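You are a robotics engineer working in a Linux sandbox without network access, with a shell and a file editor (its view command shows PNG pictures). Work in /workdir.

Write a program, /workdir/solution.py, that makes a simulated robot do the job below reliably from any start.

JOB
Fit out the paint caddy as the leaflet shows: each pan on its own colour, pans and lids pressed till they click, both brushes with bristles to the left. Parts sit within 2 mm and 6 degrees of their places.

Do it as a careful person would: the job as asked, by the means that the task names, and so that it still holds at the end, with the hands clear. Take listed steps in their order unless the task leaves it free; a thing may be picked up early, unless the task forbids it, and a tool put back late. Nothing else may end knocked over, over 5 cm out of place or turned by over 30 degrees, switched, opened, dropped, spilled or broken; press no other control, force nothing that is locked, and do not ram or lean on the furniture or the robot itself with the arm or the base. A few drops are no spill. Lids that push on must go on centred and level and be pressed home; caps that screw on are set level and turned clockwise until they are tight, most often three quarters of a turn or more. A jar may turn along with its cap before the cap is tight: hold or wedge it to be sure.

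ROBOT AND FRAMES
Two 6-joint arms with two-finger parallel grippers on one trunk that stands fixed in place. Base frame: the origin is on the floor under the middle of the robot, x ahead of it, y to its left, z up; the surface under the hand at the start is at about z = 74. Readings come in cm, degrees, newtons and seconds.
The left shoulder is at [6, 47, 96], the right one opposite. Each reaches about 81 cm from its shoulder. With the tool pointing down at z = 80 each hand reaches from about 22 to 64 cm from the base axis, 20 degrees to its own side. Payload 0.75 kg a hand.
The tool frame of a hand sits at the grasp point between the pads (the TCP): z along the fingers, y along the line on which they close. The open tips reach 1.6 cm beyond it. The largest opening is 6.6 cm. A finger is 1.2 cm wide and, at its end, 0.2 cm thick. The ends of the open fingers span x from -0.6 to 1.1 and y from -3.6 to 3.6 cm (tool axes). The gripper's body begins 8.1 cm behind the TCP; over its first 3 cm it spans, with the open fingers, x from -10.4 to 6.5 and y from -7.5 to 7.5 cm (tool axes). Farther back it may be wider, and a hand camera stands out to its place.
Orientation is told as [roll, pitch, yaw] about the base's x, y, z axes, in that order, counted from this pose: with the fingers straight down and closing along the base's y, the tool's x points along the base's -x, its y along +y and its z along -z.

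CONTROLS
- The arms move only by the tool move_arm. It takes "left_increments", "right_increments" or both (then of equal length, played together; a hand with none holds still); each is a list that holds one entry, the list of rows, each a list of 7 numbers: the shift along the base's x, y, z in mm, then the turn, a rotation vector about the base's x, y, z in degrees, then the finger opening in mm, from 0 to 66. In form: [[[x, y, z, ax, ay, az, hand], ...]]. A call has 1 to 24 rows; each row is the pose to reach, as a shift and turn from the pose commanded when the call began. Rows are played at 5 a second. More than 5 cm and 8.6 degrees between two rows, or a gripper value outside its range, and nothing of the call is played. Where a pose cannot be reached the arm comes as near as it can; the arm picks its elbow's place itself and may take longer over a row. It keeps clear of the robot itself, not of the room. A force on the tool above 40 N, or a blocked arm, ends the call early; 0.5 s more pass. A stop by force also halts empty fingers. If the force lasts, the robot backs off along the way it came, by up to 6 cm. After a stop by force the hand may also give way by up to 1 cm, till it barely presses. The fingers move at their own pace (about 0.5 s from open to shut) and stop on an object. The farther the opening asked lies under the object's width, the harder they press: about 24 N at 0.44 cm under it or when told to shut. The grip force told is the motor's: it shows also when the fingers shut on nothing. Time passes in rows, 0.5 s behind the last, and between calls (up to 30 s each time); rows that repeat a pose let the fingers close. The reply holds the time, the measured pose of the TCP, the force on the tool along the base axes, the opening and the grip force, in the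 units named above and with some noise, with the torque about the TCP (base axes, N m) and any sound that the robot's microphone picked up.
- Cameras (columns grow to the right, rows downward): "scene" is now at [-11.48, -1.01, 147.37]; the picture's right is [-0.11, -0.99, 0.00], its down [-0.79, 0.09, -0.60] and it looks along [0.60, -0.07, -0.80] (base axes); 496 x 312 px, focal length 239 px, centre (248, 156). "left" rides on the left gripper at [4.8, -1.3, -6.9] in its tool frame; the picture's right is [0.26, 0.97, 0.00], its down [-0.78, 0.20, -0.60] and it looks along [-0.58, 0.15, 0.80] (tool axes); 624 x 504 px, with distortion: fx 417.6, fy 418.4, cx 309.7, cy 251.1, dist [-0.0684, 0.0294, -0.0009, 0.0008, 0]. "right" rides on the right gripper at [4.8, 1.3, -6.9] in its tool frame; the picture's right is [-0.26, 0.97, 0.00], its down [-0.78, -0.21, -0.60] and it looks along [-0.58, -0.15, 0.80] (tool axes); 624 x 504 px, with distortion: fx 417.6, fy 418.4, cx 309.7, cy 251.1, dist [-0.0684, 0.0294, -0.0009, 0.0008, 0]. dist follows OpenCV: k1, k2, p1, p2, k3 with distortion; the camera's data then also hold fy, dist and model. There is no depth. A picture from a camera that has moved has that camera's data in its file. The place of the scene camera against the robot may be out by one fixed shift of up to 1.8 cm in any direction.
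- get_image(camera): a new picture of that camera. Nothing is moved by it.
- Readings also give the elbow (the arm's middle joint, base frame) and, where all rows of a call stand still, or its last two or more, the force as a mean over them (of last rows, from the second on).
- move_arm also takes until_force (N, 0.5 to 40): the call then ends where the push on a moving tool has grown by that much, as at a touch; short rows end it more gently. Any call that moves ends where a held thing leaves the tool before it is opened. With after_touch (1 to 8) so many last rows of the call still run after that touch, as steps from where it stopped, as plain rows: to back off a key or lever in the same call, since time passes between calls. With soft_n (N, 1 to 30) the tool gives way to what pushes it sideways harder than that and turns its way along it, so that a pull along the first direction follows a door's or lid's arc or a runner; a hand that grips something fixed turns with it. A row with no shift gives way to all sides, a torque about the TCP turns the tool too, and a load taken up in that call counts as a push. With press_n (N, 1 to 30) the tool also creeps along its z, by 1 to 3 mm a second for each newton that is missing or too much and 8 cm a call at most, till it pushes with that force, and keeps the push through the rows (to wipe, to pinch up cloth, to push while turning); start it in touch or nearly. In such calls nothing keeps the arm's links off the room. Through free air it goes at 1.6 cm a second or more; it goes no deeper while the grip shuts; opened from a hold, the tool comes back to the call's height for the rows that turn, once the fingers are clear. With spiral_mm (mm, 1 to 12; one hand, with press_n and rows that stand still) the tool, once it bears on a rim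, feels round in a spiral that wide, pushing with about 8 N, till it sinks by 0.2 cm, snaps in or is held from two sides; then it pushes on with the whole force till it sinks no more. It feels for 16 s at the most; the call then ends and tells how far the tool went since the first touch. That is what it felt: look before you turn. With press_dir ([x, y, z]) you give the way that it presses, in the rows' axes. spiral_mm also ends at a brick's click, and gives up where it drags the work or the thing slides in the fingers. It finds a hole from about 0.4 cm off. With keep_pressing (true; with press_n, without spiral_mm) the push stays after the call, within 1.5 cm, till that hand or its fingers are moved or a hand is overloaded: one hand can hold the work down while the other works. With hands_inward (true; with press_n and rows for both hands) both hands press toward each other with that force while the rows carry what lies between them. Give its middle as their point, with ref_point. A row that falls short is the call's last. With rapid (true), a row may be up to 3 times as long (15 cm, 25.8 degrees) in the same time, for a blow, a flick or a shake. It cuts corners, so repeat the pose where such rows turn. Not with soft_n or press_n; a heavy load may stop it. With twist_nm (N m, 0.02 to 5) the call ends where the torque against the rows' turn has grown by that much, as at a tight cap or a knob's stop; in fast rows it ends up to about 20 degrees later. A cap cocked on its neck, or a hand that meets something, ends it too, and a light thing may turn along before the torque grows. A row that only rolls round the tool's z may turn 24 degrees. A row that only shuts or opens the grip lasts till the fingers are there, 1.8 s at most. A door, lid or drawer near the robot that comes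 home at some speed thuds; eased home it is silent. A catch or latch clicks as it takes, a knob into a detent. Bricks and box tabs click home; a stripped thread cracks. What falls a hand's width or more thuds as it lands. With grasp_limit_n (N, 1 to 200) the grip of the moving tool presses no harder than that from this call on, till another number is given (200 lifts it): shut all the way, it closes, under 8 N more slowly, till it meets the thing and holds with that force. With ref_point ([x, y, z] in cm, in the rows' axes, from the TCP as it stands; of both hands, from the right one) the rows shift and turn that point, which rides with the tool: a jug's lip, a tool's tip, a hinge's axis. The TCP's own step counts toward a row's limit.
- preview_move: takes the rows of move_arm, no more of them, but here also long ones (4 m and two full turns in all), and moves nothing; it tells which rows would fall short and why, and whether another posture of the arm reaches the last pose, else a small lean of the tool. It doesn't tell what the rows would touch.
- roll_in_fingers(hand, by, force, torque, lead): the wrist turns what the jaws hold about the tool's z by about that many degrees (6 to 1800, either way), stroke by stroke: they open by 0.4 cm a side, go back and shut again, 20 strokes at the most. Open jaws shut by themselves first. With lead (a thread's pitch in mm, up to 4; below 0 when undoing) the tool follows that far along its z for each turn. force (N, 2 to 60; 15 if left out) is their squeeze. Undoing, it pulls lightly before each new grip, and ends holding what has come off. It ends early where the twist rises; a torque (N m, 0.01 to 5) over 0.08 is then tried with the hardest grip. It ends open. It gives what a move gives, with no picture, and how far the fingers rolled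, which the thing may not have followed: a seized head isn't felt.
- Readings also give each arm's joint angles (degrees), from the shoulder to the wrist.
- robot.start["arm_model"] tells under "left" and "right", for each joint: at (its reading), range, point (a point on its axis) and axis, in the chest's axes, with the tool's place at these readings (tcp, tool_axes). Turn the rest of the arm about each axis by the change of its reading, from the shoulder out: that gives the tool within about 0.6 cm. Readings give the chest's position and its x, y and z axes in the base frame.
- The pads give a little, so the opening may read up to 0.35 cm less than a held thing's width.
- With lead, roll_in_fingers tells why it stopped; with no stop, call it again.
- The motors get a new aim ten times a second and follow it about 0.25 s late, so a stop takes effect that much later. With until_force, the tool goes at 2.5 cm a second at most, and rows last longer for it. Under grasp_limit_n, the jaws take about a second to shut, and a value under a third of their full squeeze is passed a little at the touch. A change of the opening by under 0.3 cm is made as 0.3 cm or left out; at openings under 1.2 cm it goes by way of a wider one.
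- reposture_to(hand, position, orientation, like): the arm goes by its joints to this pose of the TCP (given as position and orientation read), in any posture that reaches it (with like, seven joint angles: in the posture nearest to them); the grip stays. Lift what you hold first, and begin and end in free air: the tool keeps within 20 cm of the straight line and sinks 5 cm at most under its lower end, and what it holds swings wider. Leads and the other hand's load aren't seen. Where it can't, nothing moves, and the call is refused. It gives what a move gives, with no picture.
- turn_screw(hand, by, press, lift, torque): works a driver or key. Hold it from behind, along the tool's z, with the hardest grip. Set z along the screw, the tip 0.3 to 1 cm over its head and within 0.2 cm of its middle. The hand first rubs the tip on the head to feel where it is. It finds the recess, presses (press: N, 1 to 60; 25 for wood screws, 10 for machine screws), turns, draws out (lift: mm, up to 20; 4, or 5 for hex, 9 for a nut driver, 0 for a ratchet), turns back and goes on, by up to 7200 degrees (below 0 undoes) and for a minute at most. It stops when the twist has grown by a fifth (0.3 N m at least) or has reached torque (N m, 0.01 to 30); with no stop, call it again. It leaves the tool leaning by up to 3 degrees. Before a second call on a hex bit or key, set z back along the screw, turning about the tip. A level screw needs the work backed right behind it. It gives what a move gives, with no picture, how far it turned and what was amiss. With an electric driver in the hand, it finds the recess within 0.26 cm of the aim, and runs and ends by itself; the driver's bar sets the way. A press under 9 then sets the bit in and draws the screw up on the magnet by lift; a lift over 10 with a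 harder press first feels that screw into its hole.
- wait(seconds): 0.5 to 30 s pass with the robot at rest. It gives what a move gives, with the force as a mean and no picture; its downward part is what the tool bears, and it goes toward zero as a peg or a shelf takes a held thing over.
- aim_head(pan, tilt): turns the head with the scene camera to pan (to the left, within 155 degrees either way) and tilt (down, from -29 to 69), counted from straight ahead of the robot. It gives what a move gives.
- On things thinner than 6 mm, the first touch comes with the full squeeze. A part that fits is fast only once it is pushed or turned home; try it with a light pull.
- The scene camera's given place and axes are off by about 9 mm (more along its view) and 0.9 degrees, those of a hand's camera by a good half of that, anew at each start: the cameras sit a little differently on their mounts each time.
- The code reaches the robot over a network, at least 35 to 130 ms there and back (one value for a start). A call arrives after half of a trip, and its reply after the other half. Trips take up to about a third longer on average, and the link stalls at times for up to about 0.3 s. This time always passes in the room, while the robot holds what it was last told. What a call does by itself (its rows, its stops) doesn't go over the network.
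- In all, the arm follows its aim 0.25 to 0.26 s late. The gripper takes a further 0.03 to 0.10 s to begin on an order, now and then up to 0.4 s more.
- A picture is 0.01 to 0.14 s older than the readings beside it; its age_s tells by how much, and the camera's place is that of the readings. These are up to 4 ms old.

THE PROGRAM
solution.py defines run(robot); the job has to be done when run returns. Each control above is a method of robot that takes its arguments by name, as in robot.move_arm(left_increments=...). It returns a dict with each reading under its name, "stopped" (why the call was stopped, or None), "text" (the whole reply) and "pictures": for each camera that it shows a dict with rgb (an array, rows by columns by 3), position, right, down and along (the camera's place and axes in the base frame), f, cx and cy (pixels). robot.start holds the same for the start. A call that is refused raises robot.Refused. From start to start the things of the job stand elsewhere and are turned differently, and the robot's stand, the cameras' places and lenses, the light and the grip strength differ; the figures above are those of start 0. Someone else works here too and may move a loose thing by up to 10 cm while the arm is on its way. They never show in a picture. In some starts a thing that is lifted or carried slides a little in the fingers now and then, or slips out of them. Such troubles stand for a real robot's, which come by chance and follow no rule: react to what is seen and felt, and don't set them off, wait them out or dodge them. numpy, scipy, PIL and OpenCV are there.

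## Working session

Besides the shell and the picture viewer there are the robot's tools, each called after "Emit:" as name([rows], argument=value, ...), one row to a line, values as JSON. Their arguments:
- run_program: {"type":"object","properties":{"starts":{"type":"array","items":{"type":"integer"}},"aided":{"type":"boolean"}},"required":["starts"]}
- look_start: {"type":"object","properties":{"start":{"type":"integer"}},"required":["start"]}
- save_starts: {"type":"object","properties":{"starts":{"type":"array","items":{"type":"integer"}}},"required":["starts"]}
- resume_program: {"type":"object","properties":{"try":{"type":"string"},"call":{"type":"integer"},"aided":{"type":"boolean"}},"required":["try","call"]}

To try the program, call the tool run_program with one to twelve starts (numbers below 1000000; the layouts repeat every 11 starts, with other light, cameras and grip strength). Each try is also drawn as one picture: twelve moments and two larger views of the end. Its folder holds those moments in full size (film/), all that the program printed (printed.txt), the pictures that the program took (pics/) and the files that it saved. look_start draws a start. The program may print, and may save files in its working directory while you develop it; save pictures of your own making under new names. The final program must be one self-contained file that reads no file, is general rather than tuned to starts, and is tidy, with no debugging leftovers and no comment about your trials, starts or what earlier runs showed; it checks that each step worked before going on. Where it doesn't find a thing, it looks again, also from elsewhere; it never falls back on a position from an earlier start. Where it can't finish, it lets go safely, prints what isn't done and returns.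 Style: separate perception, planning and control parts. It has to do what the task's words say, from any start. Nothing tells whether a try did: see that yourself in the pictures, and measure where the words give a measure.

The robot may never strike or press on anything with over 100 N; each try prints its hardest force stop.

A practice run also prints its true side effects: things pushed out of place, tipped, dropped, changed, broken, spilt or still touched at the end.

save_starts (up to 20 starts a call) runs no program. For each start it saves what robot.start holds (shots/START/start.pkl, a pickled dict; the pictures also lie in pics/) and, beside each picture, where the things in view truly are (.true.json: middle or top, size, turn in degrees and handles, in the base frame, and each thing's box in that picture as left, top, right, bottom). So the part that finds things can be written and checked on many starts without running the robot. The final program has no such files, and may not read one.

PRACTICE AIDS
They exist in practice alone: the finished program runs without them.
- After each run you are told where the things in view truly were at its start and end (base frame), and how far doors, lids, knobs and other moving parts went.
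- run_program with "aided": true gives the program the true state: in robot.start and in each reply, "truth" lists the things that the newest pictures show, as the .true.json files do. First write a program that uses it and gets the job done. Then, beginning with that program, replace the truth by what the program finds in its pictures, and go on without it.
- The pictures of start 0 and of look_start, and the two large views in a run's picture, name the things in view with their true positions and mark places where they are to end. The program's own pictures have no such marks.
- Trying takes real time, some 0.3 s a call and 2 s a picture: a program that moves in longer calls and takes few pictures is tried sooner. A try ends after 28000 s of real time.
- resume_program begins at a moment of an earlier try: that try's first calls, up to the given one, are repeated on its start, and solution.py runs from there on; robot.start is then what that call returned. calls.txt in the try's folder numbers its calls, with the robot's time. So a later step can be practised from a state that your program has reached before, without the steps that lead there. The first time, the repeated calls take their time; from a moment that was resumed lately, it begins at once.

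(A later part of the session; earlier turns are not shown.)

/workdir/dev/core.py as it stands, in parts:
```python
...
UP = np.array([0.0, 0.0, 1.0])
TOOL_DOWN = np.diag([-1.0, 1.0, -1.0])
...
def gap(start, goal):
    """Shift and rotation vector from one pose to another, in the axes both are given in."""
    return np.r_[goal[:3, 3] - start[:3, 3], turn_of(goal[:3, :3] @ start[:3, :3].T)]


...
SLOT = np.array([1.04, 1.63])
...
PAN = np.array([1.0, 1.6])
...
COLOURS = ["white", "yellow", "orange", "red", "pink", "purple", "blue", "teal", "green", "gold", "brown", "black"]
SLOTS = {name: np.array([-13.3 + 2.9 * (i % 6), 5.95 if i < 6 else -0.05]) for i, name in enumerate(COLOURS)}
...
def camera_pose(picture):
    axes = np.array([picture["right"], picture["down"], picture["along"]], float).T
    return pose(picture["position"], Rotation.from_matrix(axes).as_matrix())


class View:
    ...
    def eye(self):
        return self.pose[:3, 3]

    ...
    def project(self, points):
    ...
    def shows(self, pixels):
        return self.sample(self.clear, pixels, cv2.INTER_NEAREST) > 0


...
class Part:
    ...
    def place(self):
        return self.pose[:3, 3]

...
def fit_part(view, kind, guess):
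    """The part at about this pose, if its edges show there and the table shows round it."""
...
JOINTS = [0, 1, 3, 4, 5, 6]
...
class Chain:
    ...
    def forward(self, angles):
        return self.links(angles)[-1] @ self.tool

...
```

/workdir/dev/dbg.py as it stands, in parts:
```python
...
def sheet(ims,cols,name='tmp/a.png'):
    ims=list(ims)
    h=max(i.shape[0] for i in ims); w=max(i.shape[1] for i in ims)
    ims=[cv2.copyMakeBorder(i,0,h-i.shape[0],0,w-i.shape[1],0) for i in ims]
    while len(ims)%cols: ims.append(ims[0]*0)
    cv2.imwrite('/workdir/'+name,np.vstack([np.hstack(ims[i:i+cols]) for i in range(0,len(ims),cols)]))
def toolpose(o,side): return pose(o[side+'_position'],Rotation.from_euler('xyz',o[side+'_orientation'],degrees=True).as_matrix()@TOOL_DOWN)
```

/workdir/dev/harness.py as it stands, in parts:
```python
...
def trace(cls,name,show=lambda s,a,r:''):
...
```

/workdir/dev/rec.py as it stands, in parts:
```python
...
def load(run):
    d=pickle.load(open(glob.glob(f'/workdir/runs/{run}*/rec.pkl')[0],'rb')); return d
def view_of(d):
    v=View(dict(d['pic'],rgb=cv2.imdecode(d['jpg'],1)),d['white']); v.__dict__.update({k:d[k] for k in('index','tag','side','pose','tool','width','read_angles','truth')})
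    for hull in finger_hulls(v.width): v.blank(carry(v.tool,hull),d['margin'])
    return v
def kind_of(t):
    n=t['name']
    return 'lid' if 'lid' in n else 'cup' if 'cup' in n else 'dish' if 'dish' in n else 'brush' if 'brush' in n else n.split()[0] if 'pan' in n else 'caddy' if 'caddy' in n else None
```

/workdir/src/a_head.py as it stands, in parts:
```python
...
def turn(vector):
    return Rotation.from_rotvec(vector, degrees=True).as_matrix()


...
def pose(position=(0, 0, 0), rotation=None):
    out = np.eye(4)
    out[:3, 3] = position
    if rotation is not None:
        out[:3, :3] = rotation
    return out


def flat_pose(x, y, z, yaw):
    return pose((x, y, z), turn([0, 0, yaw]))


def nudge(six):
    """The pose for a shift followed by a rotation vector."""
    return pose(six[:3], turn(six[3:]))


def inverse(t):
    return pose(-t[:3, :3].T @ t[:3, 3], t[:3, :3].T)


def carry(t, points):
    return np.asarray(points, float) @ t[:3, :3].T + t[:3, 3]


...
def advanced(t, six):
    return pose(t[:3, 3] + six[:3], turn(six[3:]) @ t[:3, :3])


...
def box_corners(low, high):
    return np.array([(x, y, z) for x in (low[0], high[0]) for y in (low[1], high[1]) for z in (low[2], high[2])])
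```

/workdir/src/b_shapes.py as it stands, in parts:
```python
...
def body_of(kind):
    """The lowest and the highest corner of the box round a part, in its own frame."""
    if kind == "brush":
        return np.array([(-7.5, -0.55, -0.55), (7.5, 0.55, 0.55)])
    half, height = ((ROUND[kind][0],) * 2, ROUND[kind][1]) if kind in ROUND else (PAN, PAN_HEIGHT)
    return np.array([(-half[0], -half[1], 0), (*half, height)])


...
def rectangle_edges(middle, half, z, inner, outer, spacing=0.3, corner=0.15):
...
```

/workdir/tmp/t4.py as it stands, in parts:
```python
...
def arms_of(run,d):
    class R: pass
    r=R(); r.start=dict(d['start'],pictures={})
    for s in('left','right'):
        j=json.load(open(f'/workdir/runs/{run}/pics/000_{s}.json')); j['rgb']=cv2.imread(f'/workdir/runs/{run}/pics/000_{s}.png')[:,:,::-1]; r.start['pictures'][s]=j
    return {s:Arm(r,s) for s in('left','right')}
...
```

View /workdir/tmp/a.png

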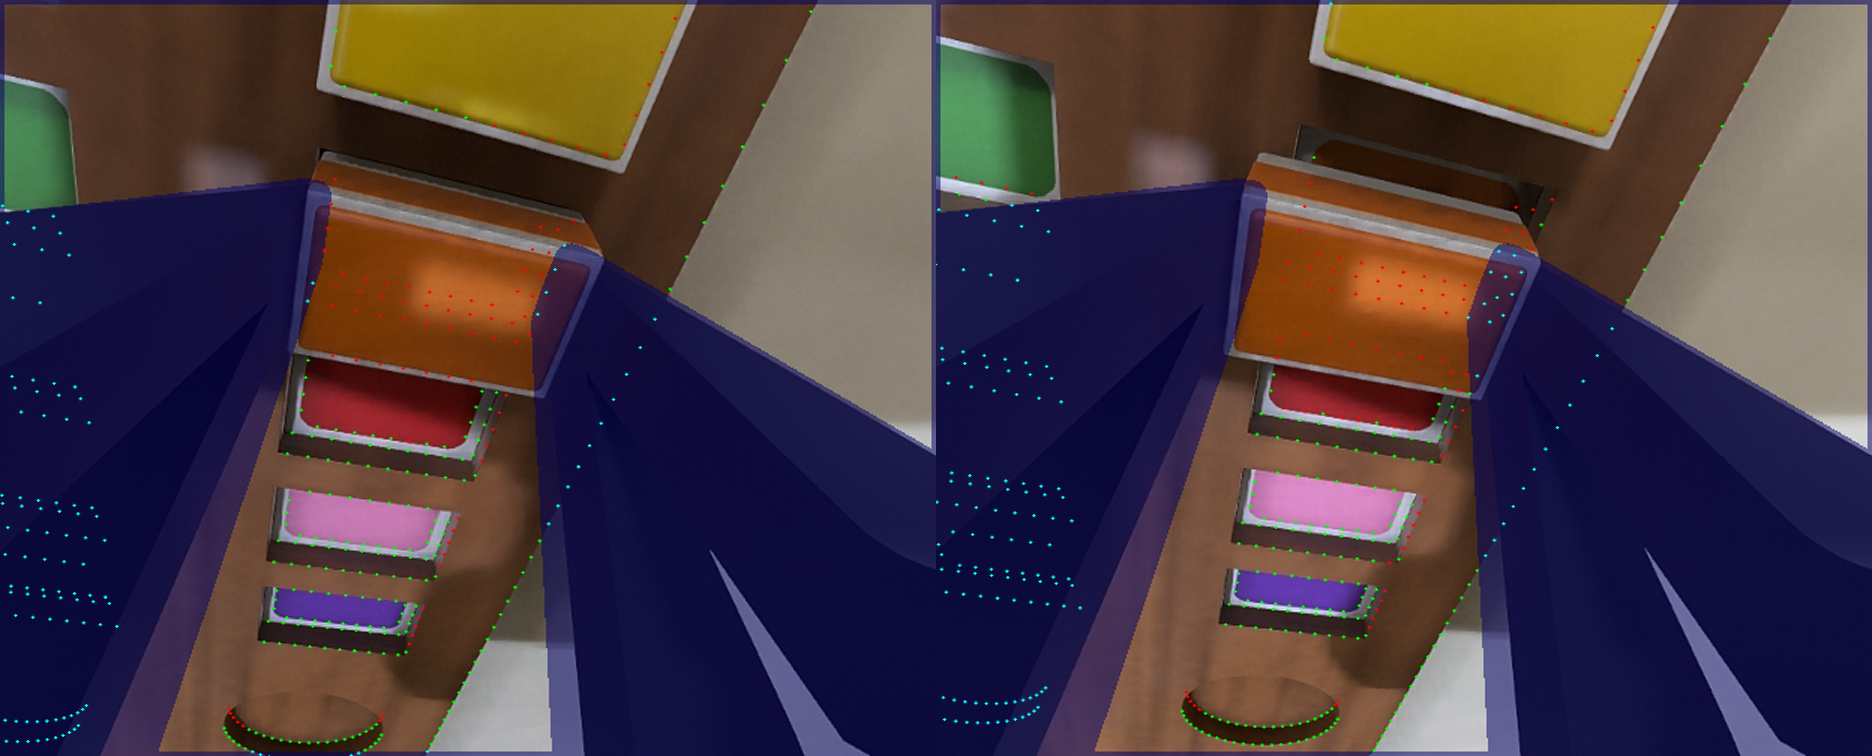

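```bash
cd /workdir && cat > tmp/t6.py <<'E'
import sys,re; sys.path.insert(0,'/workdir/dev')
from rec import *; from dbg import *
# lowest-angle close views of pans standing on the table
c=[]
for s in (33,35,36,38,42):
    run=f'024_start{s}'; d=load(run); n,job=pickle.load(open(f'runs/{run}/ck_stock.pkl','rb'))
    n2,job2=pickle.load(open(f'runs/{run}/ck_done0.pkl','rb'))
    for v in d['views']:
        if v['side']!='left' or v['index']<n or v['index']>n2+30: continue
        vw=None
        for p in job2.world.parts:
            if p.kind not in COLOURS: continue
            sight=v['pose'][:3,3]-p.place; dist=np.linalg.norm(sight)
            if dist<26 and sight[2]<0.72*dist and any(kind_of(t)==p.kind and np.linalg.norm(np.array(t['centre'])[:2]-p.place[:2])<1.5 for t in v['truth']):
                vw=vw or view_of(v); px=vw.project(p.place[None]+.7*UP)
                if vw.shows(px+[[40,0],[-40,0],[0,40],[0,-40]]).all(): c.append((dist*sight[2]/dist*dist,run,v['index'],p,vw,px[0],dist))
c.sort(key=lambda x:x[0]); ims=[]
for _,run,i,p,vw,px,dist in c[:8]:
    print(run,i,p.kind,dist)
    f=fit_part(vw,p.kind,p.pose); k=4; r=55
    im=cv2.resize(np.clip(vw.rgb*1.2,0,255).astype(np.uint8)[:,:,::-1],None,fx=k,fy=k,interpolation=cv2.INTER_CUBIC)
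    if f:
        for q in vw.project(carry(f.pose,box_corners(*body_of(p.kind)))): cv2.circle(im,tuple(((q+.5)*k).astype(int)),2,(0,255,0),-1)
    im=cv2.copyMakeBorder(im,r*k,r*k,r*k,r*k,0); x,y=(px*k).astype(int); ims.append(im[y:y+2*r*k,x:x+2*r*k])
sheet(ims,4)
E
python tmp/t6.py
```

```text
024_start36 188 pink 21.535304258253333
024_start33 139 green 24.947966497876653
024_start33 88 orange 25.48782762502323
024_start36 172 red 24.608357668267853
```

View /workdir/tmp/a.png

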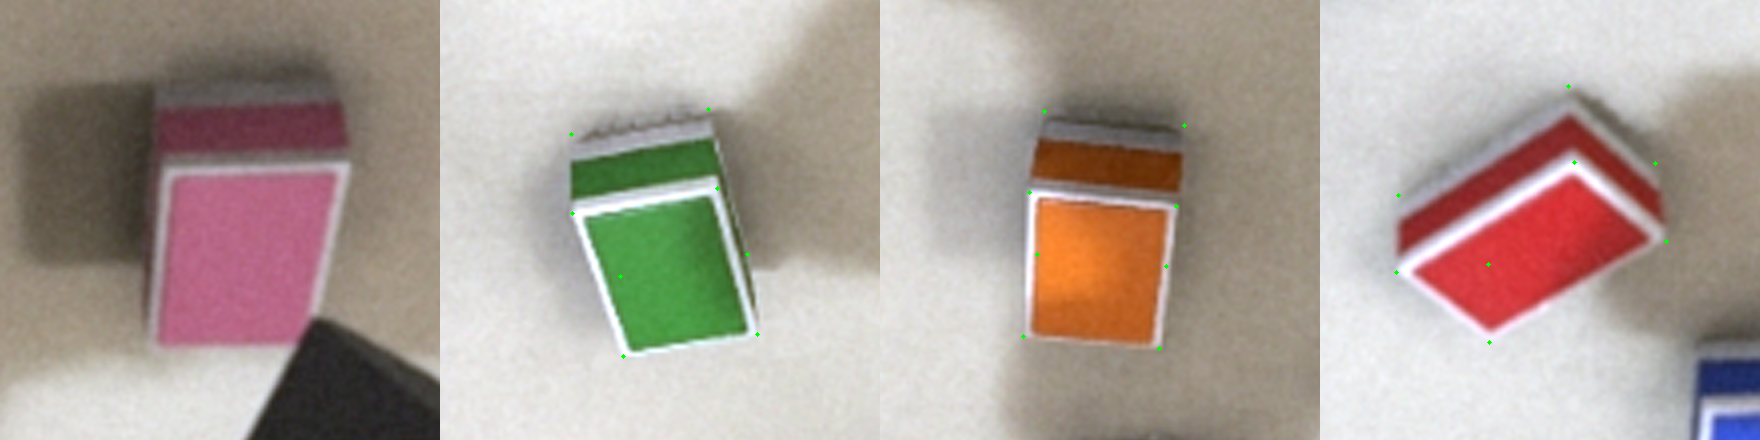

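```bash
cd /workdir && cat > tmp/t7.py <<'E'
import re,glob,numpy as np
np.set_printoptions(precision=2,suppress=True,linewidth=220)
rows=[]
for f in sorted(glob.glob('runs/024*/trace.txt')):
    L=[l for l in open(f) if 'stops so far' not in l or 'snap' in l]; kind=None; last=None
    for i,l in enumerate(L):
        m=re.search(r'take (\w+) w',l)
        if m: kind=m[1]
        if kind in('dish','cup','lid','brush'): continue
        m=re.search(r'press ([\d.]+) (\w+) F(\[.*?\]) rel \[(.*?)\]',l)
        if m:
            rel=np.array(m[4].split(),float); F=eval(m[3])
            if m[2]=='False':
                w=re.search(r'held \[(.*?)\] \[(.*?)\] s([\d.]+) rel \[(.*?)\] T\[\(([\d.]+), (\d+)',L[i+1])
                if w: rows.append((f[14:16],kind,float(m[1]),np.array(w[1].split(),float),np.array(w[2].split(),float),np.array(w[4].split(),float),float(w[5]),int(w[6]),L[i+1][1:5]))
for z in (75.3,75.4,75.5,75.6,75.7,75.8):
    print('foot',z)
    for r in rows:
        if r[6]==z and (r[7]<=2 or z==75.3): print('  ',r[0],r[8],r[1],r[2],'heldz',r[3][2],'tilt',r[4][:2],'rel',r[5],'Ttilt',r[7])
E
python tmp/t7.py
```

```text
foot 75.3
   33 255] blue 9.0 heldz 2.09 tilt [ 1.4 -0.7] rel [-0.12  0.13 -0.35 -0.17  0.07 -0.64] Ttilt 1
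   33 257] blue 12.0 heldz 2.08 tilt [ 1.6 -0.6] rel [-0.11  0.12 -0.35 -0.1   0.11 -0.57] Ttilt 1
   33 298] teal 9.0 heldz 2.01 tilt [ 0.4 -1.5] rel [-0.11  0.1  -0.35 -0.66 -1.01  0.35] Ttilt 2
   35 164] yellow 9.0 heldz 2.03 tilt [-0.5  2.9] rel [-0.04 -0.1  -0.36  0.32  2.94  0.04] Ttilt 3
   37 356] black 9.0 heldz 2.04 tilt [ 0.  -0.4] rel [ 0.07  0.04 -0.49 -0.04 -0.32 -0.13] Ttilt 0
   37 358] black 12.0 heldz 2.04 tilt [ 0.1 -0.4] rel [ 0.04  0.04 -0.46 -0.25  0.04  0.15] Ttilt 0
   37 360] black 15.0 heldz 2.04 tilt [ 0.1 -0.4] rel [ 0.05  0.05 -0.46 -0.07  0.03  0.12] Ttilt 0
foot 75.4
   33 300] teal 12.0 heldz 2.01 tilt [ 0.7 -1.5] rel [-0.06  0.12 -0.33 -0.21  0.07  0.25] Ttilt 1
   33 377] teal 9.0 heldz 1.97 tilt [ 1.3 -1.5] rel [-0.05  0.08 -0.27 -0.12 -0.83  0.06] Ttilt 2
   33 379] teal 12.0 heldz 1.96 tilt [ 1.8 -1.4] rel [-0.05  0.08 -0.25 -0.3   0.09 -0.3 ] Ttilt 2
   35 166] yellow 12.0 heldz 2.03 tilt [-0.7  2.9] rel [ 0.03 -0.05 -0.37  0.18  0.04  0.21] Ttilt 1
   35 168] yellow 15.0 heldz 2.04 tilt [-0.8  2.9] rel [ 0.01 -0.04 -0.38 -0.07 -0.08 -0.17] Ttilt 0
   36 215] orange 9.0 heldz 2.15 tilt [-0.3 11.1] rel [ 0.16  0.08 -0.32 -0.5   0.28 -0.38] Ttilt 0
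   39 164] orange 9.0 heldz 1.94 tilt [1.2 0.3] rel [ 0.06  0.16 -0.36 -0.25  0.27 -0.56] Ttilt 1
   39 166] orange 12.0 heldz 1.94 tilt [1.4 0.4] rel [ 0.05  0.15 -0.33  0.09 -0.08 -0.18] Ttilt 1
   39 168] orange 15.0 heldz 1.93 tilt [1.6 0.5] rel [ 0.04  0.15 -0.32 -0.   -0.24 -0.1 ] Ttilt 1
   43 144] white 9.0 heldz 2.07 tilt [-0.2  1.1] rel [-0.06  0.18 -0.4   0.06  0.63  0.24] Ttilt 0
   43 146] white 12.0 heldz 2.07 tilt [-0.2  1.4] rel [-0.07  0.15 -0.38  0.23  0.23  0.1 ] Ttilt 1
   43 148] white 15.0 heldz 2.07 tilt [-0.2  1.2] rel [-0.04  0.15 -0.4   0.23 -0.48  0.37] Ttilt 2
   43 281] orange 9.0 heldz 1.99 tilt [1.8 0. ] rel [ 0.03  0.17 -0.3  -0.52 -0.67 -0.04] Ttilt 2
   43 341] orange 9.0 heldz 2.1 tilt [1.6 0.3] rel [-0.    0.22 -0.39 -0.65  0.01 -0.86] Ttilt 1
   43 343] orange 12.0 heldz 2.09 tilt [1.8 0.4] rel [-0.02  0.23 -0.37  0.01 -0.12 -0.45] Ttilt 0
   43 428] red 9.0 heldz 2.1 tilt [1.6 0.2] rel [-0.03  0.14 -0.32 -0.54  0.01 -0.79] Ttilt 1
   43 430] red 12.0 heldz 2.1 tilt [1.8 0.2] rel [ 0.02  0.19 -0.38 -0.11 -0.28 -0.43] Ttilt 1
   43 432] red 15.0 heldz 2.09 tilt [2.  0.3] rel [ 0.01  0.18 -0.37  0.02 -0.11 -0.02] Ttilt 0
   43 574] pink 9.0 heldz 2.02 tilt [-0.  -0.2] rel [-0.02  0.17 -0.31  0.21 -0.05  0.3 ] Ttilt 0
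   43 576] pink 12.0 heldz 2.02 tilt [ 0.1 -0.2] rel [-0.    0.17 -0.31  0.14 -0.12  0.2 ] Ttilt 0
   43 578] pink 15.0 heldz 2.02 tilt [ 0.1 -0.2] rel [ 0.02  0.16 -0.3   0.13 -0.19 -0.01] Ttilt 0
   43 587] pink 9.0 heldz 2.02 tilt [ 0.1 -0.2] rel [-0.06  0.14 -0.31 -0.17  0.57 -0.4 ] Ttilt 1
   43 589] pink 12.0 heldz 2.02 tilt [ 0.2 -0.1] rel [-0.04  0.14 -0.3   0.28 -0.27 -0.05] Ttilt 0
   43 591] pink 15.0 heldz 2.02 tilt [ 0.1 -0.1] rel [-0.03  0.13 -0.31  0.11 -0.06  0.04] Ttilt 0
   43 669] blue 9.0 heldz 2.02 tilt [ 1.8 -0. ] rel [ 0.01  0.19 -0.34 -0.51 -0.57 -0.27] Ttilt 2
   43 854] green 9.0 heldz 2.1 tilt [2.  0.3] rel [ 0.02  0.18 -0.41 -0.54 -0.3  -0.58] Ttilt 2
   43 856] green 12.0 heldz 2.1 tilt [2.5 0.4] rel [ 0.03  0.18 -0.38 -0.39  0.07 -0.43] Ttilt 1
   43 858] green 15.0 heldz 2.09 tilt [2.7 0.4] rel [ 0.02  0.18 -0.37 -0.03  0.03 -0.37] Ttilt 0
foot 75.5
   33 324] teal 9.0 heldz 1.9 tilt [ 1.3 -0.6] rel [-0.07  0.09 -0.22 -0.41 -0.11  0.31] Ttilt 2
   33 332] teal 9.0 heldz 1.88 tilt [ 2.3 -0.4] rel [-0.13  0.09 -0.18 -0.31  0.09 -0.13] Ttilt 1
   34 252] teal 9.0 heldz 2.02 tilt [ 0.1 12.8] rel [ 0.12  0.01 -0.27 -0.09 -0.07  0.35] Ttilt 0
   34 254] teal 12.0 heldz 2.02 tilt [ 0.1 12.8] rel [ 0.15  0.   -0.25 -0.01 -0.38 -0.02] Ttilt 0
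   34 256] teal 15.0 heldz 2.02 tilt [ 0.2 12.9] rel [ 0.12  0.   -0.25 -0.07 -0.13  0.34] Ttilt 0
   34 324] teal 9.0 heldz 1.86 tilt [-0.9  7.5] rel [ 0.2  -0.1  -0.13 -1.06  0.72  0.81] Ttilt 2
   43 225] orange 9.0 heldz 1.98 tilt [ 2.2 -0.1] rel [-0.01  0.16 -0.25 -0.38 -0.54 -0.2 ] Ttilt 2
   43 227] orange 12.0 heldz 1.97 tilt [ 2.6 -0.1] rel [-0.03  0.15 -0.23 -0.1  -0.32 -0.28] Ttilt 1
   43 283] orange 12.0 heldz 1.99 tilt [2.4 0.1] rel [ 0.01  0.16 -0.24 -0.2  -0.15 -0.21] Ttilt 1
   43 285] orange 15.0 heldz 1.98 tilt [2.8 0.2] rel [-0.    0.14 -0.24 -0.26 -0.08 -0.36] Ttilt 1
   43 369] red 9.0 heldz 1.98 tilt [2.  0.2] rel [-0.02  0.15 -0.27 -0.33 -0.65 -0.01] Ttilt 2
   43 371] red 12.0 heldz 1.97 tilt [2.5 0.2] rel [-0.03  0.19 -0.25  0.02 -0.33 -0.03] Ttilt 1
   43 512] pink 9.0 heldz 1.95 tilt [ 0.2 -0.9] rel [-0.02  0.11 -0.22 -0.1  -0.29  0.14] Ttilt 1
   43 520] pink 9.0 heldz 1.95 tilt [ 0.6 -0.8] rel [-0.04  0.13 -0.23 -0.13 -0.18 -0.24] Ttilt 0
   43 522] pink 12.0 heldz 1.95 tilt [ 0.6 -0.8] rel [-0.06  0.1  -0.23  0.07 -0.01 -0.25] Ttilt 0
   43 524] pink 15.0 heldz 1.95 tilt [ 0.6 -0.8] rel [-0.05  0.1  -0.24 -0.07 -0.2  -0.23] Ttilt 0
   43 671] blue 12.0 heldz 2.02 tilt [ 2.4 -0. ] rel [ 0.    0.21 -0.28 -0.15 -0.16 -0.43] Ttilt 1
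   43 698] blue 9.0 heldz 1.98 tilt [ 1.5 -0.1] rel [ 0.02  0.14 -0.26 -0.35 -0.61 -0.45] Ttilt 2
   43 700] blue 12.0 heldz 1.98 tilt [ 2. -0.] rel [-0.01  0.14 -0.25 -0.38 -0.05 -0.2 ] Ttilt 1
   43 739] teal 12.0 heldz 1.98 tilt [ 2. -0.] rel [ 0.01  0.2  -0.3  -0.4  -0.43 -0.17] Ttilt 2
   43 822] teal 9.0 heldz 1.96 tilt [ 2.  -0.3] rel [ 0.02  0.16 -0.26 -0.7  -0.59 -0.57] Ttilt 2
   43 824] teal 12.0 heldz 1.96 tilt [ 2.6 -0.2] rel [ 0.02  0.15 -0.23 -0.46 -0.02 -0.6 ] Ttilt 1
foot 75.6
   33 344] teal 9.0 heldz 1.8 tilt [ 2.7 -0.2] rel [-0.06  0.02 -0.05  0.27  0.57 -0.38] Ttilt 1
   33 351] teal 9.0 heldz 1.8 tilt [ 2.5 -0.3] rel [-0.04  0.07 -0.09  0.07  0.15  0.22] Ttilt 0
   34 331] teal 9.0 heldz 1.83 tilt [-0.1  8.1] rel [ 0.18  0.02 -0.13 -0.3   0.24 -0.05] Ttilt 1
   34 337] teal 9.0 heldz 1.83 tilt [0.2 8.1] rel [ 0.03  0.08 -0.1   0.26 -0.23  0.36] Ttilt 0
   43 229] orange 15.0 heldz 1.97 tilt [ 2.8 -0. ] rel [-0.03  0.14 -0.21 -0.04 -0.25 -0.28] Ttilt 1
   43 236] orange 9.0 heldz 1.96 tilt [3.1 0.1] rel [-0.03  0.21 -0.2   0.21  0.08 -0.3 ] Ttilt 0
   43 249] orange 9.0 heldz 1.86 tilt [ 2.8 -1.3] rel [ 0.03  0.09 -0.08 -0.12 -2.1  -0.53] Ttilt 2
   43 292] orange 9.0 heldz 1.97 tilt [3.2 0.4] rel [-0.01  0.23 -0.18  0.43 -0.06 -0.56] Ttilt 0
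   43 373] red 15.0 heldz 1.97 tilt [2.8 0.3] rel [-0.04  0.16 -0.22  0.1  -0.29 -0.12] Ttilt 1
   43 400] red 9.0 heldz 1.72 tilt [2.1 8.1] rel [ 0.04  0.34 -0.11  0.96  0.84 -0.22] Ttilt 2
   43 796] teal 9.0 heldz 1.65 tilt [2.8 2.8] rel [-0.11  0.3  -0.    0.82  1.53 -0.44] Ttilt 2
foot 75.7
   34 286] teal 9.0 heldz 1.73 tilt [ 2.2 18. ] rel [ 0.07  0.14 -0.01  0.53  0.43 -0.64] Ttilt 1
   42 214] purple 9.0 heldz 2.26 tilt [-0.6  1.1] rel [ 0.09  0.18 -0.02  0.99  0.77 -0.14] Ttilt 2
   43 306] orange 9.0 heldz 1.8 tilt [2.9 1.3] rel [ 0.02  0.16 -0.04  0.22  0.33 -0.26] Ttilt 0
   43 312] orange 9.0 heldz 1.8 tilt [2.9 1.4] rel [ 0.02  0.03 -0.02  0.23 -0.24  0.09] Ttilt 0
   43 494] pink 9.0 heldz 1.65 tilt [1.8 1. ] rel [ 0.09  0.31 -0.01  0.51 -0.5  -0.25] Ttilt 1
   43 547] pink 9.0 heldz 1.75 tilt [1.  7.6] rel [ 0.01 -0.17  0.   -0.85 -0.76  0.1 ] Ttilt 2
   43 554] pink 9.0 heldz 1.72 tilt [ 1.4 12.2] rel [0.04 0.29 0.   0.38 4.18 0.09] Ttilt 0
   43 637] blue 9.0 heldz 1.73 tilt [0.7 0.1] rel [ 0.07  0.29 -0.12  0.92 -0.56 -0.47] Ttilt 1
   43 776] teal 9.0 heldz 1.83 tilt [2.7 1.3] rel [-0.02  0.3  -0.1  -0.38  0.32 -0.66] Ttilt 1
foot 75.8
   33 338] teal 9.0 heldz 1.83 tilt [ 2.9 -0.3] rel [ 0.08 -0.32  0.08 -0.38  0.21  0.59] Ttilt 1
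   34 263] teal 9.0 heldz 1.91 tilt [-0.1 13.7] rel [-0.22  0.23  0.08  0.35  0.86 -0.22] Ttilt 1
   34 316] teal 9.0 heldz 1.89 tilt [-1.6  6.5] rel [-0.17  0.28  0.04  0.09  0.51  0.34] Ttilt 0
   43 242] orange 9.0 heldz 1.91 tilt [2.9 0.8] rel [ 0.26 -0.24  0.02  0.08  0.23  0.11] Ttilt 0
   43 300] orange 9.0 heldz 1.84 tilt [3.1 0.8] rel [ 0.31 -0.17  0.02  0.07  0.18  0.37] Ttilt 0
   43 387] red 9.0 heldz 1.8 tilt [2.5 7.1] rel [ 0.21 -0.29  0.02  0.03 -0.06  0.13] Ttilt 0
   43 394] red 9.0 heldz 1.78 tilt [2.6 7.2] rel [-0.1  -0.09 -0.01 -0.22  0.13 -0.74] Ttilt 1
   43 481] pink 9.0 heldz 1.65 tilt [2.1 0.7] rel [ 0.31 -0.17  0.09  0.02 -0.4  -0.23] Ttilt 0
   43 488] pink 9.0 heldz 1.65 tilt [1.8 1.1] rel [ 0.08 -0.03  0.1   0.34  0.32 -0.28] Ttilt 0
   43 540] pink 9.0 heldz 1.79 tilt [0.5 8.5] rel [ 0.35 -0.2   0.05  0.2  -0.    0.1 ] Ttilt 0
   43 782] teal 9.0 heldz 1.75 tilt [3.1 2.2] rel [ 0.26 -0.22  0.02  0.57  0.12  0.04] Ttilt 0
   43 789] teal 9.0 heldz 1.73 tilt [3.2 1.4] rel [ 0.06 -0.09  0.01 -0.26 -0.76 -0.72] Ttilt 1
```

```bash
cd /workdir && cat > tmp/t8.py <<'E'
import sys,re; sys.path.insert(0,'/workdir/dev')
from rec import *; from dbg import *
ims=[]
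for spec in sys.argv[1:]:
    s,i,kind=spec.split(':'); i=int(i); run=f'024_start{s}'; d=load(run); tr=open(f'runs/{run}/trace.txt').read()
    v=[v for v in d['views'] if v['index']==i][0]; vw=view_of(v)
    m=re.search(rf'\[{i}\] watch caddy \(([^)]*)\).*?held \[(.*?)\] \[(.*?)\]',tr); c=flat_pose(*map(float,m[1].split(',')))
    held=pose(np.array(m[2].split(),float),turn(np.array(m[3].split(),float))@TOOL_DOWN)
    k=3; im=cv2.resize(np.clip(255*(vw.rgb/255)**.6,0,255).astype(np.uint8)[:,:,::-1],None,fx=k,fy=k,interpolation=cv2.INTER_CUBIC)
    def dots(P,col):
        for q in vw.project(P): cv2.circle(im,tuple((((q+.5)*k-.5)*16).astype(int)),20,col,-1,cv2.LINE_AA,4)
    for col in COLOURS: dots(carry(c,rectangle_edges(SLOTS[col],SLOT,0,'wood',None,.15,0).points),(0,255,0))
    for z,colr in((0.2,(255,0,255)),(1.5,(255,255,0))): dots(carry(vw.tool@held,rectangle_edges((0,0),PAN,z,'wood',None,.15,0).points),colr)
    ims.append(im[60*k:370*k,150*k:450*k])
sheet(ims,2)
E
python tmp/t8.py 43:236:orange 43:578:pink
```

```text
(no output)
```

View /workdir/tmp/a.png

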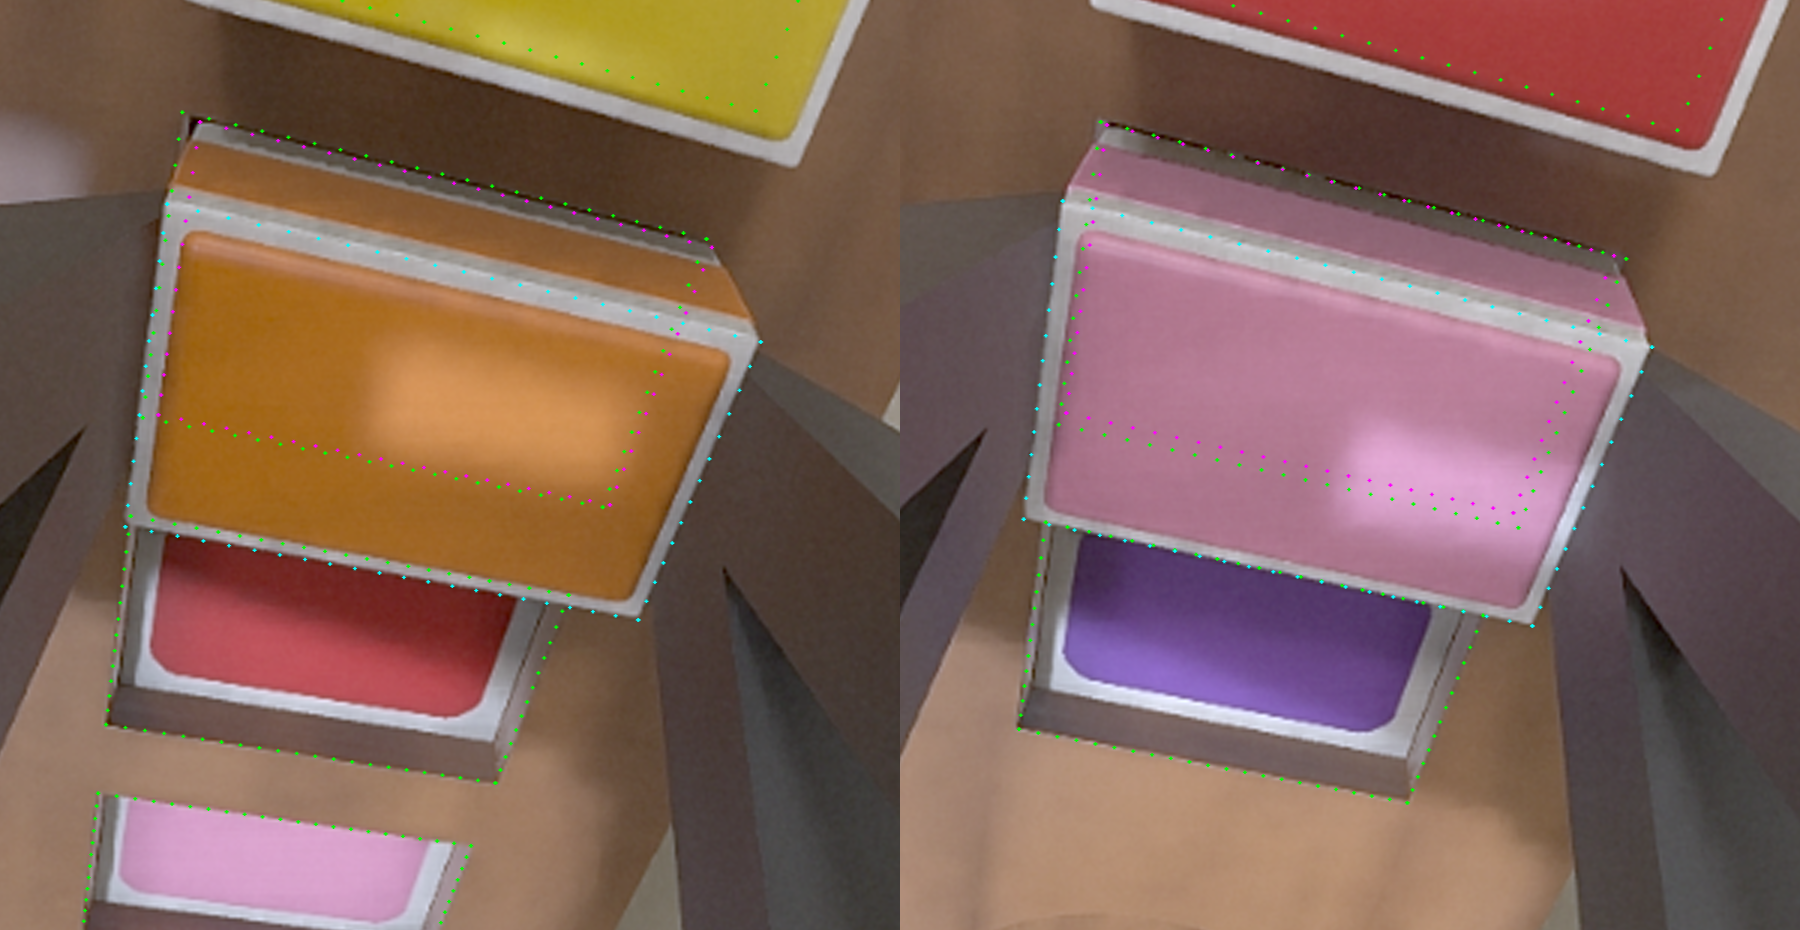

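```bash
cd /workdir && cat > tmp/t9.py <<'E'
import sys,re; sys.path.insert(0,'/workdir/dev'); sys.path.insert(0,'/workdir/tmp')
from rec import *; from dbg import *
from t4 import arms_of
for s in (43,33,34,42):
  run=f'024_start{s}'; d=load(run); arms=arms_of(run,d); L={n:o for n,name,kw,o,t in d['log']}
  for side in ('left','right'):
    M=[gap(np.eye(4),inverse(arms[side].read_mount)@inverse(toolpose(L[v['index']],side))@camera_pose(v['pic'])) for v in d['views'] if v['side']==side]
    T=[gap(np.eye(4),inverse(toolpose(L[v['index']],side))@camera_pose(v['pic'])@inverse(arms[side].read_mount)) for v in d['views'] if v['side']==side]
    print(s,side,'mount',arms[side].read_mount[:3,3],'tool-frame miss mean',np.mean(T,0),'std',np.std(T,0))
    if s==43 and side=='left': print(np.array(T)[:30])
print(json.load(open(f'runs/{run}/pics/000_left.json')))
print({k:v for k,v in d['views'][0]['pic'].items()})
E
python tmp/t9.py
```

```text
Traceback (most recent call last):
  File "/workdir/tmp/t9.py", line 7, in <module>
    M=[gap(np.eye(4),inverse(arms[side].read_mount)@inverse(toolpose(L[v['index']],side))@camera_pose(v['pic'])) for v in d['views'] if v['side']==side]
                                                            ~~~~~~~~^^^^^^^^^^^^^^^^^^^^
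  File "/workdir/dev/dbg.py", line 21, in toolpose
    def toolpose(o,side): return pose(o[side+'_position'],Rotation.from_euler('xyz',o[side+'_orientation'],degrees=True).as_matrix()@TOOL_DOWN)
                                      ~^^^^^^^^^^^^^^^^^^
KeyError: 'left_position'
```

```bash
cd /workdir && cat > tmp/t9.py <<'E'
import sys,re; sys.path.insert(0,'/workdir/dev'); sys.path.insert(0,'/workdir/tmp')
from rec import *; from dbg import *
from t4 import arms_of
for s in (43,33,34,42):
  run=f'024_start{s}'; d=load(run); arms=arms_of(run,d); L={n:o for n,name,kw,o,t in d['log']}
  for side in ('left','right'):
    V=[v for v in d['views'] if v['side']==side and 'left_position' in L[v['index']-1]]
    T=[gap(np.eye(4),inverse(toolpose(L[v['index']-1],side))@camera_pose(v['pic'])@inverse(arms[side].read_mount)) for v in V]
    print(s,side,'mount',arms[side].read_mount[:3,3],'tool-frame miss mean',np.mean(T,0),'std',np.std(T,0))
    if s==43 and side=='left':
        for v,t in list(zip(V,T))[:45]: print(v['index'],v['tag'],t,v['pic'].get('age_s'))
print(json.load(open(f'runs/{run}/pics/000_left.json')))
print({k:v for k,v in d['views'][0]['pic'].items()}); print({k:v for k,v in L[d['views'][0]['index']].items() if k!='truth'})
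E
python tmp/t9.py
```

```text
43 left mount [ 4.87 -1.22 -6.97] tool-frame miss mean [-0.05 -0.13 -0.    0.19 -0.03 -0.01] std [0.03 0.05 0.02 0.08 0.05 0.04]
7  [-0.17 -0.11 -0.04  0.26 -0.18 -0.01] 0.025
9  [-0.15 -0.11 -0.06  0.26 -0.23  0.02] 0.034
11  [-0.03 -0.1  -0.05  0.08 -0.04 -0.14] 0.026
13  [-0.05 -0.13  0.08  0.06 -0.05 -0.01] 0.036
15  [-0.07 -0.08 -0.02  0.14 -0.02  0.04] 0.043
17  [-0.1   0.02 -0.07  0.03 -0.24 -0.16] 0.021
19  [-0.12  0.   -0.06 -0.02 -0.22  0.05] 0.047
53 survey [-0.03 -0.09 -0.01  0.15  0.01 -0.03] 0.024
55 survey [-0.04 -0.19 -0.    0.27 -0.1   0.  ] 0.026
57 survey [ 0.   -0.06  0.02  0.11  0.03  0.01] 0.02
59 survey [-0.03 -0.08 -0.04  0.11 -0.08  0.03] 0.022
61 survey [-0.03  0.03  0.01 -0.04 -0.07 -0.01] 0.04
63 survey [-0.09  0.03 -0.05 -0.04 -0.13 -0.01] 0.029
65 survey [-0.2   0.05 -0.01  0.   -0.27  0.01] 0.045
68 survey [-0.14 -0.18 -0.01  0.23 -0.09  0.01] 0.035
70 close_look [-0.02 -0.09  0.01  0.14  0.   -0.04] 0.021
80 close_look [-0.02 -0.13  0.02  0.16 -0.   -0.03] 0.033
92 close_look [-0.06 -0.14 -0.05  0.18 -0.01  0.06] 0.033
115 sight [-0.11  0.04 -0.02 -0.06 -0.23  0.01] 0.047
131 sight [-0.01  0.   -0.05  0.   -0.02  0.03] 0.04
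133 close_look [ 0.   -0.06  0.    0.13 -0.   -0.  ] 0.04
138 enter [-0.06 -0.16  0.03  0.2  -0.   -0.04] 0.044
144 enter [-0.06 -0.18 -0.01  0.26  0.01  0.05] 0.032
146 enter [-0.08 -0.15  0.01  0.25 -0.05 -0.  ] 0.043
148 enter [-0.05 -0.16 -0.01  0.2   0.01 -0.04] 0.034
152 find_in [-0.05 -0.15 -0.    0.25 -0.08 -0.06] 0.034
163 close_look [ 0.02 -0.02  0.01  0.02  0.03 -0.08] 0.052
169 enter [-0.07 -0.15  0.03  0.28 -0.05 -0.02] 0.043
174 enter [-0.05 -0.18 -0.02  0.24 -0.01  0.04] 0.039
176 enter [-0.06 -0.16 -0.02  0.24 -0.08  0.01] 0.051
184 close_look [ 0.01 -0.03  0.02  0.03 -0.03 -0.08] 0.03
189 enter [-0.06 -0.18 -0.    0.29 -0.04 -0.04] 0.033
196 enter [-0.04 -0.14  0.03  0.24 -0.06  0.01] 0.019
198 enter [-0.04 -0.16 -0.01  0.2  -0.02  0.  ] 0.036
206 find_in [-0.03 -0.14 -0.04  0.19  0.01  0.04] 0.049
208 close_look [-0.08  0.03 -0.01 -0.07 -0.17 -0.  ] 0.041
214 enter [-0.04 -0.15  0.    0.18 -0.07 -0.02] 0.033
219 enter [-0.08 -0.19  0.01  0.19 -0.02 -0.03] 0.019
221 enter [-0.06 -0.14 -0.02  0.18  0.02  0.03] 0.036
225 enter [-0.05 -0.16  0.01  0.27 -0.04 -0.01] 0.037
227 enter [-0.06 -0.16 -0.01  0.19 -0.05  0.02] 0.052
229 enter [-0.05 -0.16  0.    0.19 -0.03  0.03] 0.034
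231 enter [-0.08 -0.15 -0.03  0.19  0.01  0.05] 0.03
236 enter [-0.03 -0.13 -0.    0.25 -0.05 -0.06] 0.03
238 enter [-0.04 -0.12  0.02  0.26 -0.02 -0.05] 0.043
43 right mount [ 4.73  1.29 -6.99] tool-frame miss mean [-0.01 -0.04  0.01 -0.03 -0.17 -0.02] std [0.03 0.03 0.02 0.06 0.09 0.05]
33 left mount [ 4.87 -1.27 -6.99] tool-frame miss mean [-0.09 -0.06  0.03  0.09  0.08 -0.04] std [0.04 0.04 0.02 0.06 0.06 0.04]
33 right mount [ 4.77  1.32 -6.96] tool-frame miss mean [-0.02 -0.04 -0.02  0.   -0.11 -0.  ] std [0.03 0.03 0.02 0.05 0.06 0.04]
34 left mount [ 4.73 -1.21 -6.98] tool-frame miss mean [ 0.09 -0.02  0.01  0.05  0.03  0.02] std [0.05 0.03 0.02 0.04 0.04 0.03]
34 right mount [ 4.79  1.26 -6.96] tool-frame miss mean [ 0.   -0.03 -0.    0.05 -0.03  0.01] std [0.03 0.02 0.02 0.04 0.04 0.03]
42 left mount [ 4.67 -1.24 -6.95] tool-frame miss mean [ 0.08  0.03 -0.03  0.   -0.05  0.03] std [0.04 0.06 0.02 0.04 0.04 0.03]
42 right mount [ 4.81  1.22 -6.94] tool-frame miss mean [ 0.01  0.04 -0.02  0.01  0.04  0.  ] std [0.03 0.03 0.02 0.03 0.04 0.04]
{'position': [32.91, 16.88, 104.85], 'right': [-0.253, 0.9674, 0.0127], 'down': [0.7828, 0.197, 0.5904], 'along': [0.5685, 0.1594, -0.8071], 'f': 417.6, 'cx': 309.7, 'cy': 251.1, 'fy': 418.4, 'dist': [-0.0684, 0.0294, -0.0009, 0.0008, 0], 'model': 'radial', 'age_s': 0.044}
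{'position': array([53.99, 11.64, 95.34]), 'right': array([ 0.36, -0.79,  0.49]), 'down': array([-0.81, -0.01,  0.59]), 'along': array([-0.46, -0.61, -0.65]), 'f': 417.6, 'cx': 309.7, 'cy': 251.1, 'fy': 418.4, 'dist': array([-0.07,  0.03, -0.  ,  0.  ,  0.  ]), 'model': 'radial', 'age_s': 0.045}
{'stopped': None, 'text': 'taken', 'taken': ''}
```

```bash
cd /workdir && cat > tmp/t10.py <<'E'
import sys,re; sys.path.insert(0,'/workdir/dev'); sys.path.insert(0,'/workdir/tmp')
from rec import *; from dbg import *
from t4 import arms_of
np.set_printoptions(precision=3)
for s in (43,33,34,42):
  run=f'024_start{s}'; d=load(run); arms=arms_of(run,d); L={n:o for n,name,kw,o,t in d['log']}
  for side in ('left','right'):
    a=arms[side]
    V=[v for v in d['views'] if v['side']==side and 'left_position' in L[v['index']-1]][:80]
    J=[a.chain.forward(np.array(L[v['index']-1][side+'_joint angles'])[JOINTS]) for v in V]
    T=[toolpose(L[v['index']-1],side) for v in V]; C=[camera_pose(v['pic'])@inverse(a.read_mount) for v in V]
    def fit(A,B,name):
        def f(x): return np.ravel([gap(advanced(p@nudge(x[6:]),x[:6]),q) for p,q in zip(A,B)])
        r=least_squares(lambda x:np.r_[f(x),x*.05],np.zeros(12)); print(' ',s,side,name,'base',r.x[:6],'tool',r.x[6:],'res',f(r.x).reshape(-1,6).std(0))
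    fit(J,T,'J->T'); fit(J,C,'J->C'); fit(T,C,'T->C')
E
python tmp/t10.py
```

```text
  43 left J->T base [ 0.002  0.015 -0.006 -0.017  0.004  0.014] tool [ 0.005  0.004  0.001 -0.006  0.008  0.005] res [0.023 0.027 0.031 0.054 0.047 0.052]
  43 left J->C base [-0.09   0.075  0.051  0.099  0.103  0.072] tool [-0.105 -0.058  0.057  0.109 -0.133  0.047] res [0.023 0.029 0.037 0.048 0.04  0.054]
  43 left T->C base [-0.092  0.06   0.056  0.116  0.1    0.057] tool [-0.11  -0.062  0.055  0.115 -0.141  0.042] res [0.015 0.017 0.019 0.032 0.036 0.036]
  43 right J->T base [-0.003  0.022 -0.006  0.023  0.022 -0.022] tool [-0.017 -0.006 -0.017  0.025  0.011 -0.027] res [0.028 0.025 0.03  0.05  0.05  0.047]
  43 right J->C base [0.009 0.071 0.035 0.12  0.126 0.061] tool [ 0.013 -0.044  0.034  0.084 -0.102  0.022] res [0.027 0.025 0.037 0.044 0.046 0.042]
  43 right T->C base [0.012 0.049 0.041 0.097 0.103 0.083] tool [ 0.03  -0.038  0.051  0.059 -0.113  0.049] res [0.015 0.015 0.02  0.034 0.033 0.032]
  33 left J->T base [ 0.004  0.02   0.001  0.001 -0.018  0.001] tool [-0.     0.002 -0.021  0.003 -0.     0.005] res [0.025 0.029 0.026 0.053 0.047 0.054]
  33 left J->C base [-0.065  0.002  0.03   0.093  0.016  0.04 ] tool [-0.084 -0.003  0.039  0.07   0.007  0.005] res [0.022 0.029 0.026 0.044 0.042 0.053]
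  33 left T->C base [-0.069 -0.018  0.028  0.092  0.034  0.04 ] tool [-0.084 -0.005  0.06   0.067  0.007 -0.   ] res [0.016 0.016 0.015 0.03  0.032 0.036]
  33 right J->T base [-0.004  0.024  0.015  0.003 -0.001  0.019] tool [ 0.     0.005  0.009 -0.012 -0.004  0.015] res [0.029 0.025 0.032 0.045 0.046 0.05 ]
  33 right J->C base [-0.014  0.07   0.043  0.086  0.024  0.063] tool [ 0.005 -0.053  0.018  0.028 -0.067  0.045] res [0.027 0.024 0.034 0.04  0.041 0.043]
  33 right T->C base [-0.01   0.046  0.028  0.083  0.025  0.044] tool [ 0.004 -0.058  0.01   0.04  -0.063  0.031] res [0.015 0.015 0.02  0.033 0.031 0.038]
  34 left J->T base [ 0.014  0.    -0.013 -0.008  0.013 -0.068] tool [-0.001  0.    -0.014 -0.02   0.008 -0.08 ] res [0.025 0.023 0.027 0.047 0.047 0.065]
  34 left J->C base [ 0.065  0.071  0.008  0.04   0.039 -0.021] tool [ 0.049 -0.065  0.022  0.02  -0.003 -0.011] res [0.027 0.023 0.03  0.039 0.036 0.05 ]
  34 left T->C base [0.051 0.07  0.021 0.048 0.027 0.046] tool [ 0.049 -0.065  0.037  0.04  -0.011  0.069] res [0.016 0.016 0.019 0.031 0.028 0.034]
  34 right J->T base [ 0.01  -0.004  0.003 -0.01   0.018  0.035] tool [-0.003 -0.003  0.017  0.005 -0.001  0.021] res [0.023 0.024 0.025 0.046 0.042 0.049]
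  34 right J->C base [ 0.038 -0.029  0.03   0.03   0.034  0.033] tool [-0.012 -0.006  0.039  0.074 -0.009  0.02 ] res [0.022 0.024 0.025 0.032 0.042 0.042]
  34 right T->C base [ 0.028 -0.025  0.026  0.04   0.016 -0.002] tool [-0.009 -0.003  0.022  0.069 -0.008 -0.001] res [0.014 0.013 0.018 0.039 0.03  0.031]
  42 left J->T base [ 0.006 -0.022 -0.026 -0.002 -0.005 -0.022] tool [ 0.011 -0.005 -0.026  0.01   0.011  0.005] res [0.025 0.021 0.029 0.046 0.043 0.053]
  42 left J->C base [ 0.102 -0.026  0.028 -0.044 -0.001 -0.057] tool [ 0.116 -0.032  0.002  0.001 -0.011 -0.   ] res [0.024 0.027 0.029 0.038 0.048 0.045]
  42 left T->C base [ 0.096 -0.004  0.054 -0.042  0.003 -0.035] tool [ 0.105 -0.027  0.028 -0.009 -0.022 -0.006] res [0.017 0.015 0.016 0.032 0.037 0.032]
  42 right J->T base [-0.007 -0.01  -0.005  0.005  0.009 -0.029] tool [ 0.002 -0.006 -0.004  0.008  0.006 -0.015] res [0.026 0.026 0.028 0.052 0.046 0.054]
  42 right J->C base [-0.016 -0.063  0.045 -0.042  0.011 -0.033] tool [-0.023  0.038  0.023  0.006  0.019 -0.018] res [0.025 0.025 0.028 0.046 0.037 0.047]
  42 right T->C base [-0.009 -0.053  0.05  -0.046  0.002 -0.004] tool [-0.025  0.043  0.027 -0.001  0.012 -0.002] res [0.018 0.014 0.017 0.029 0.024 0.035]
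```

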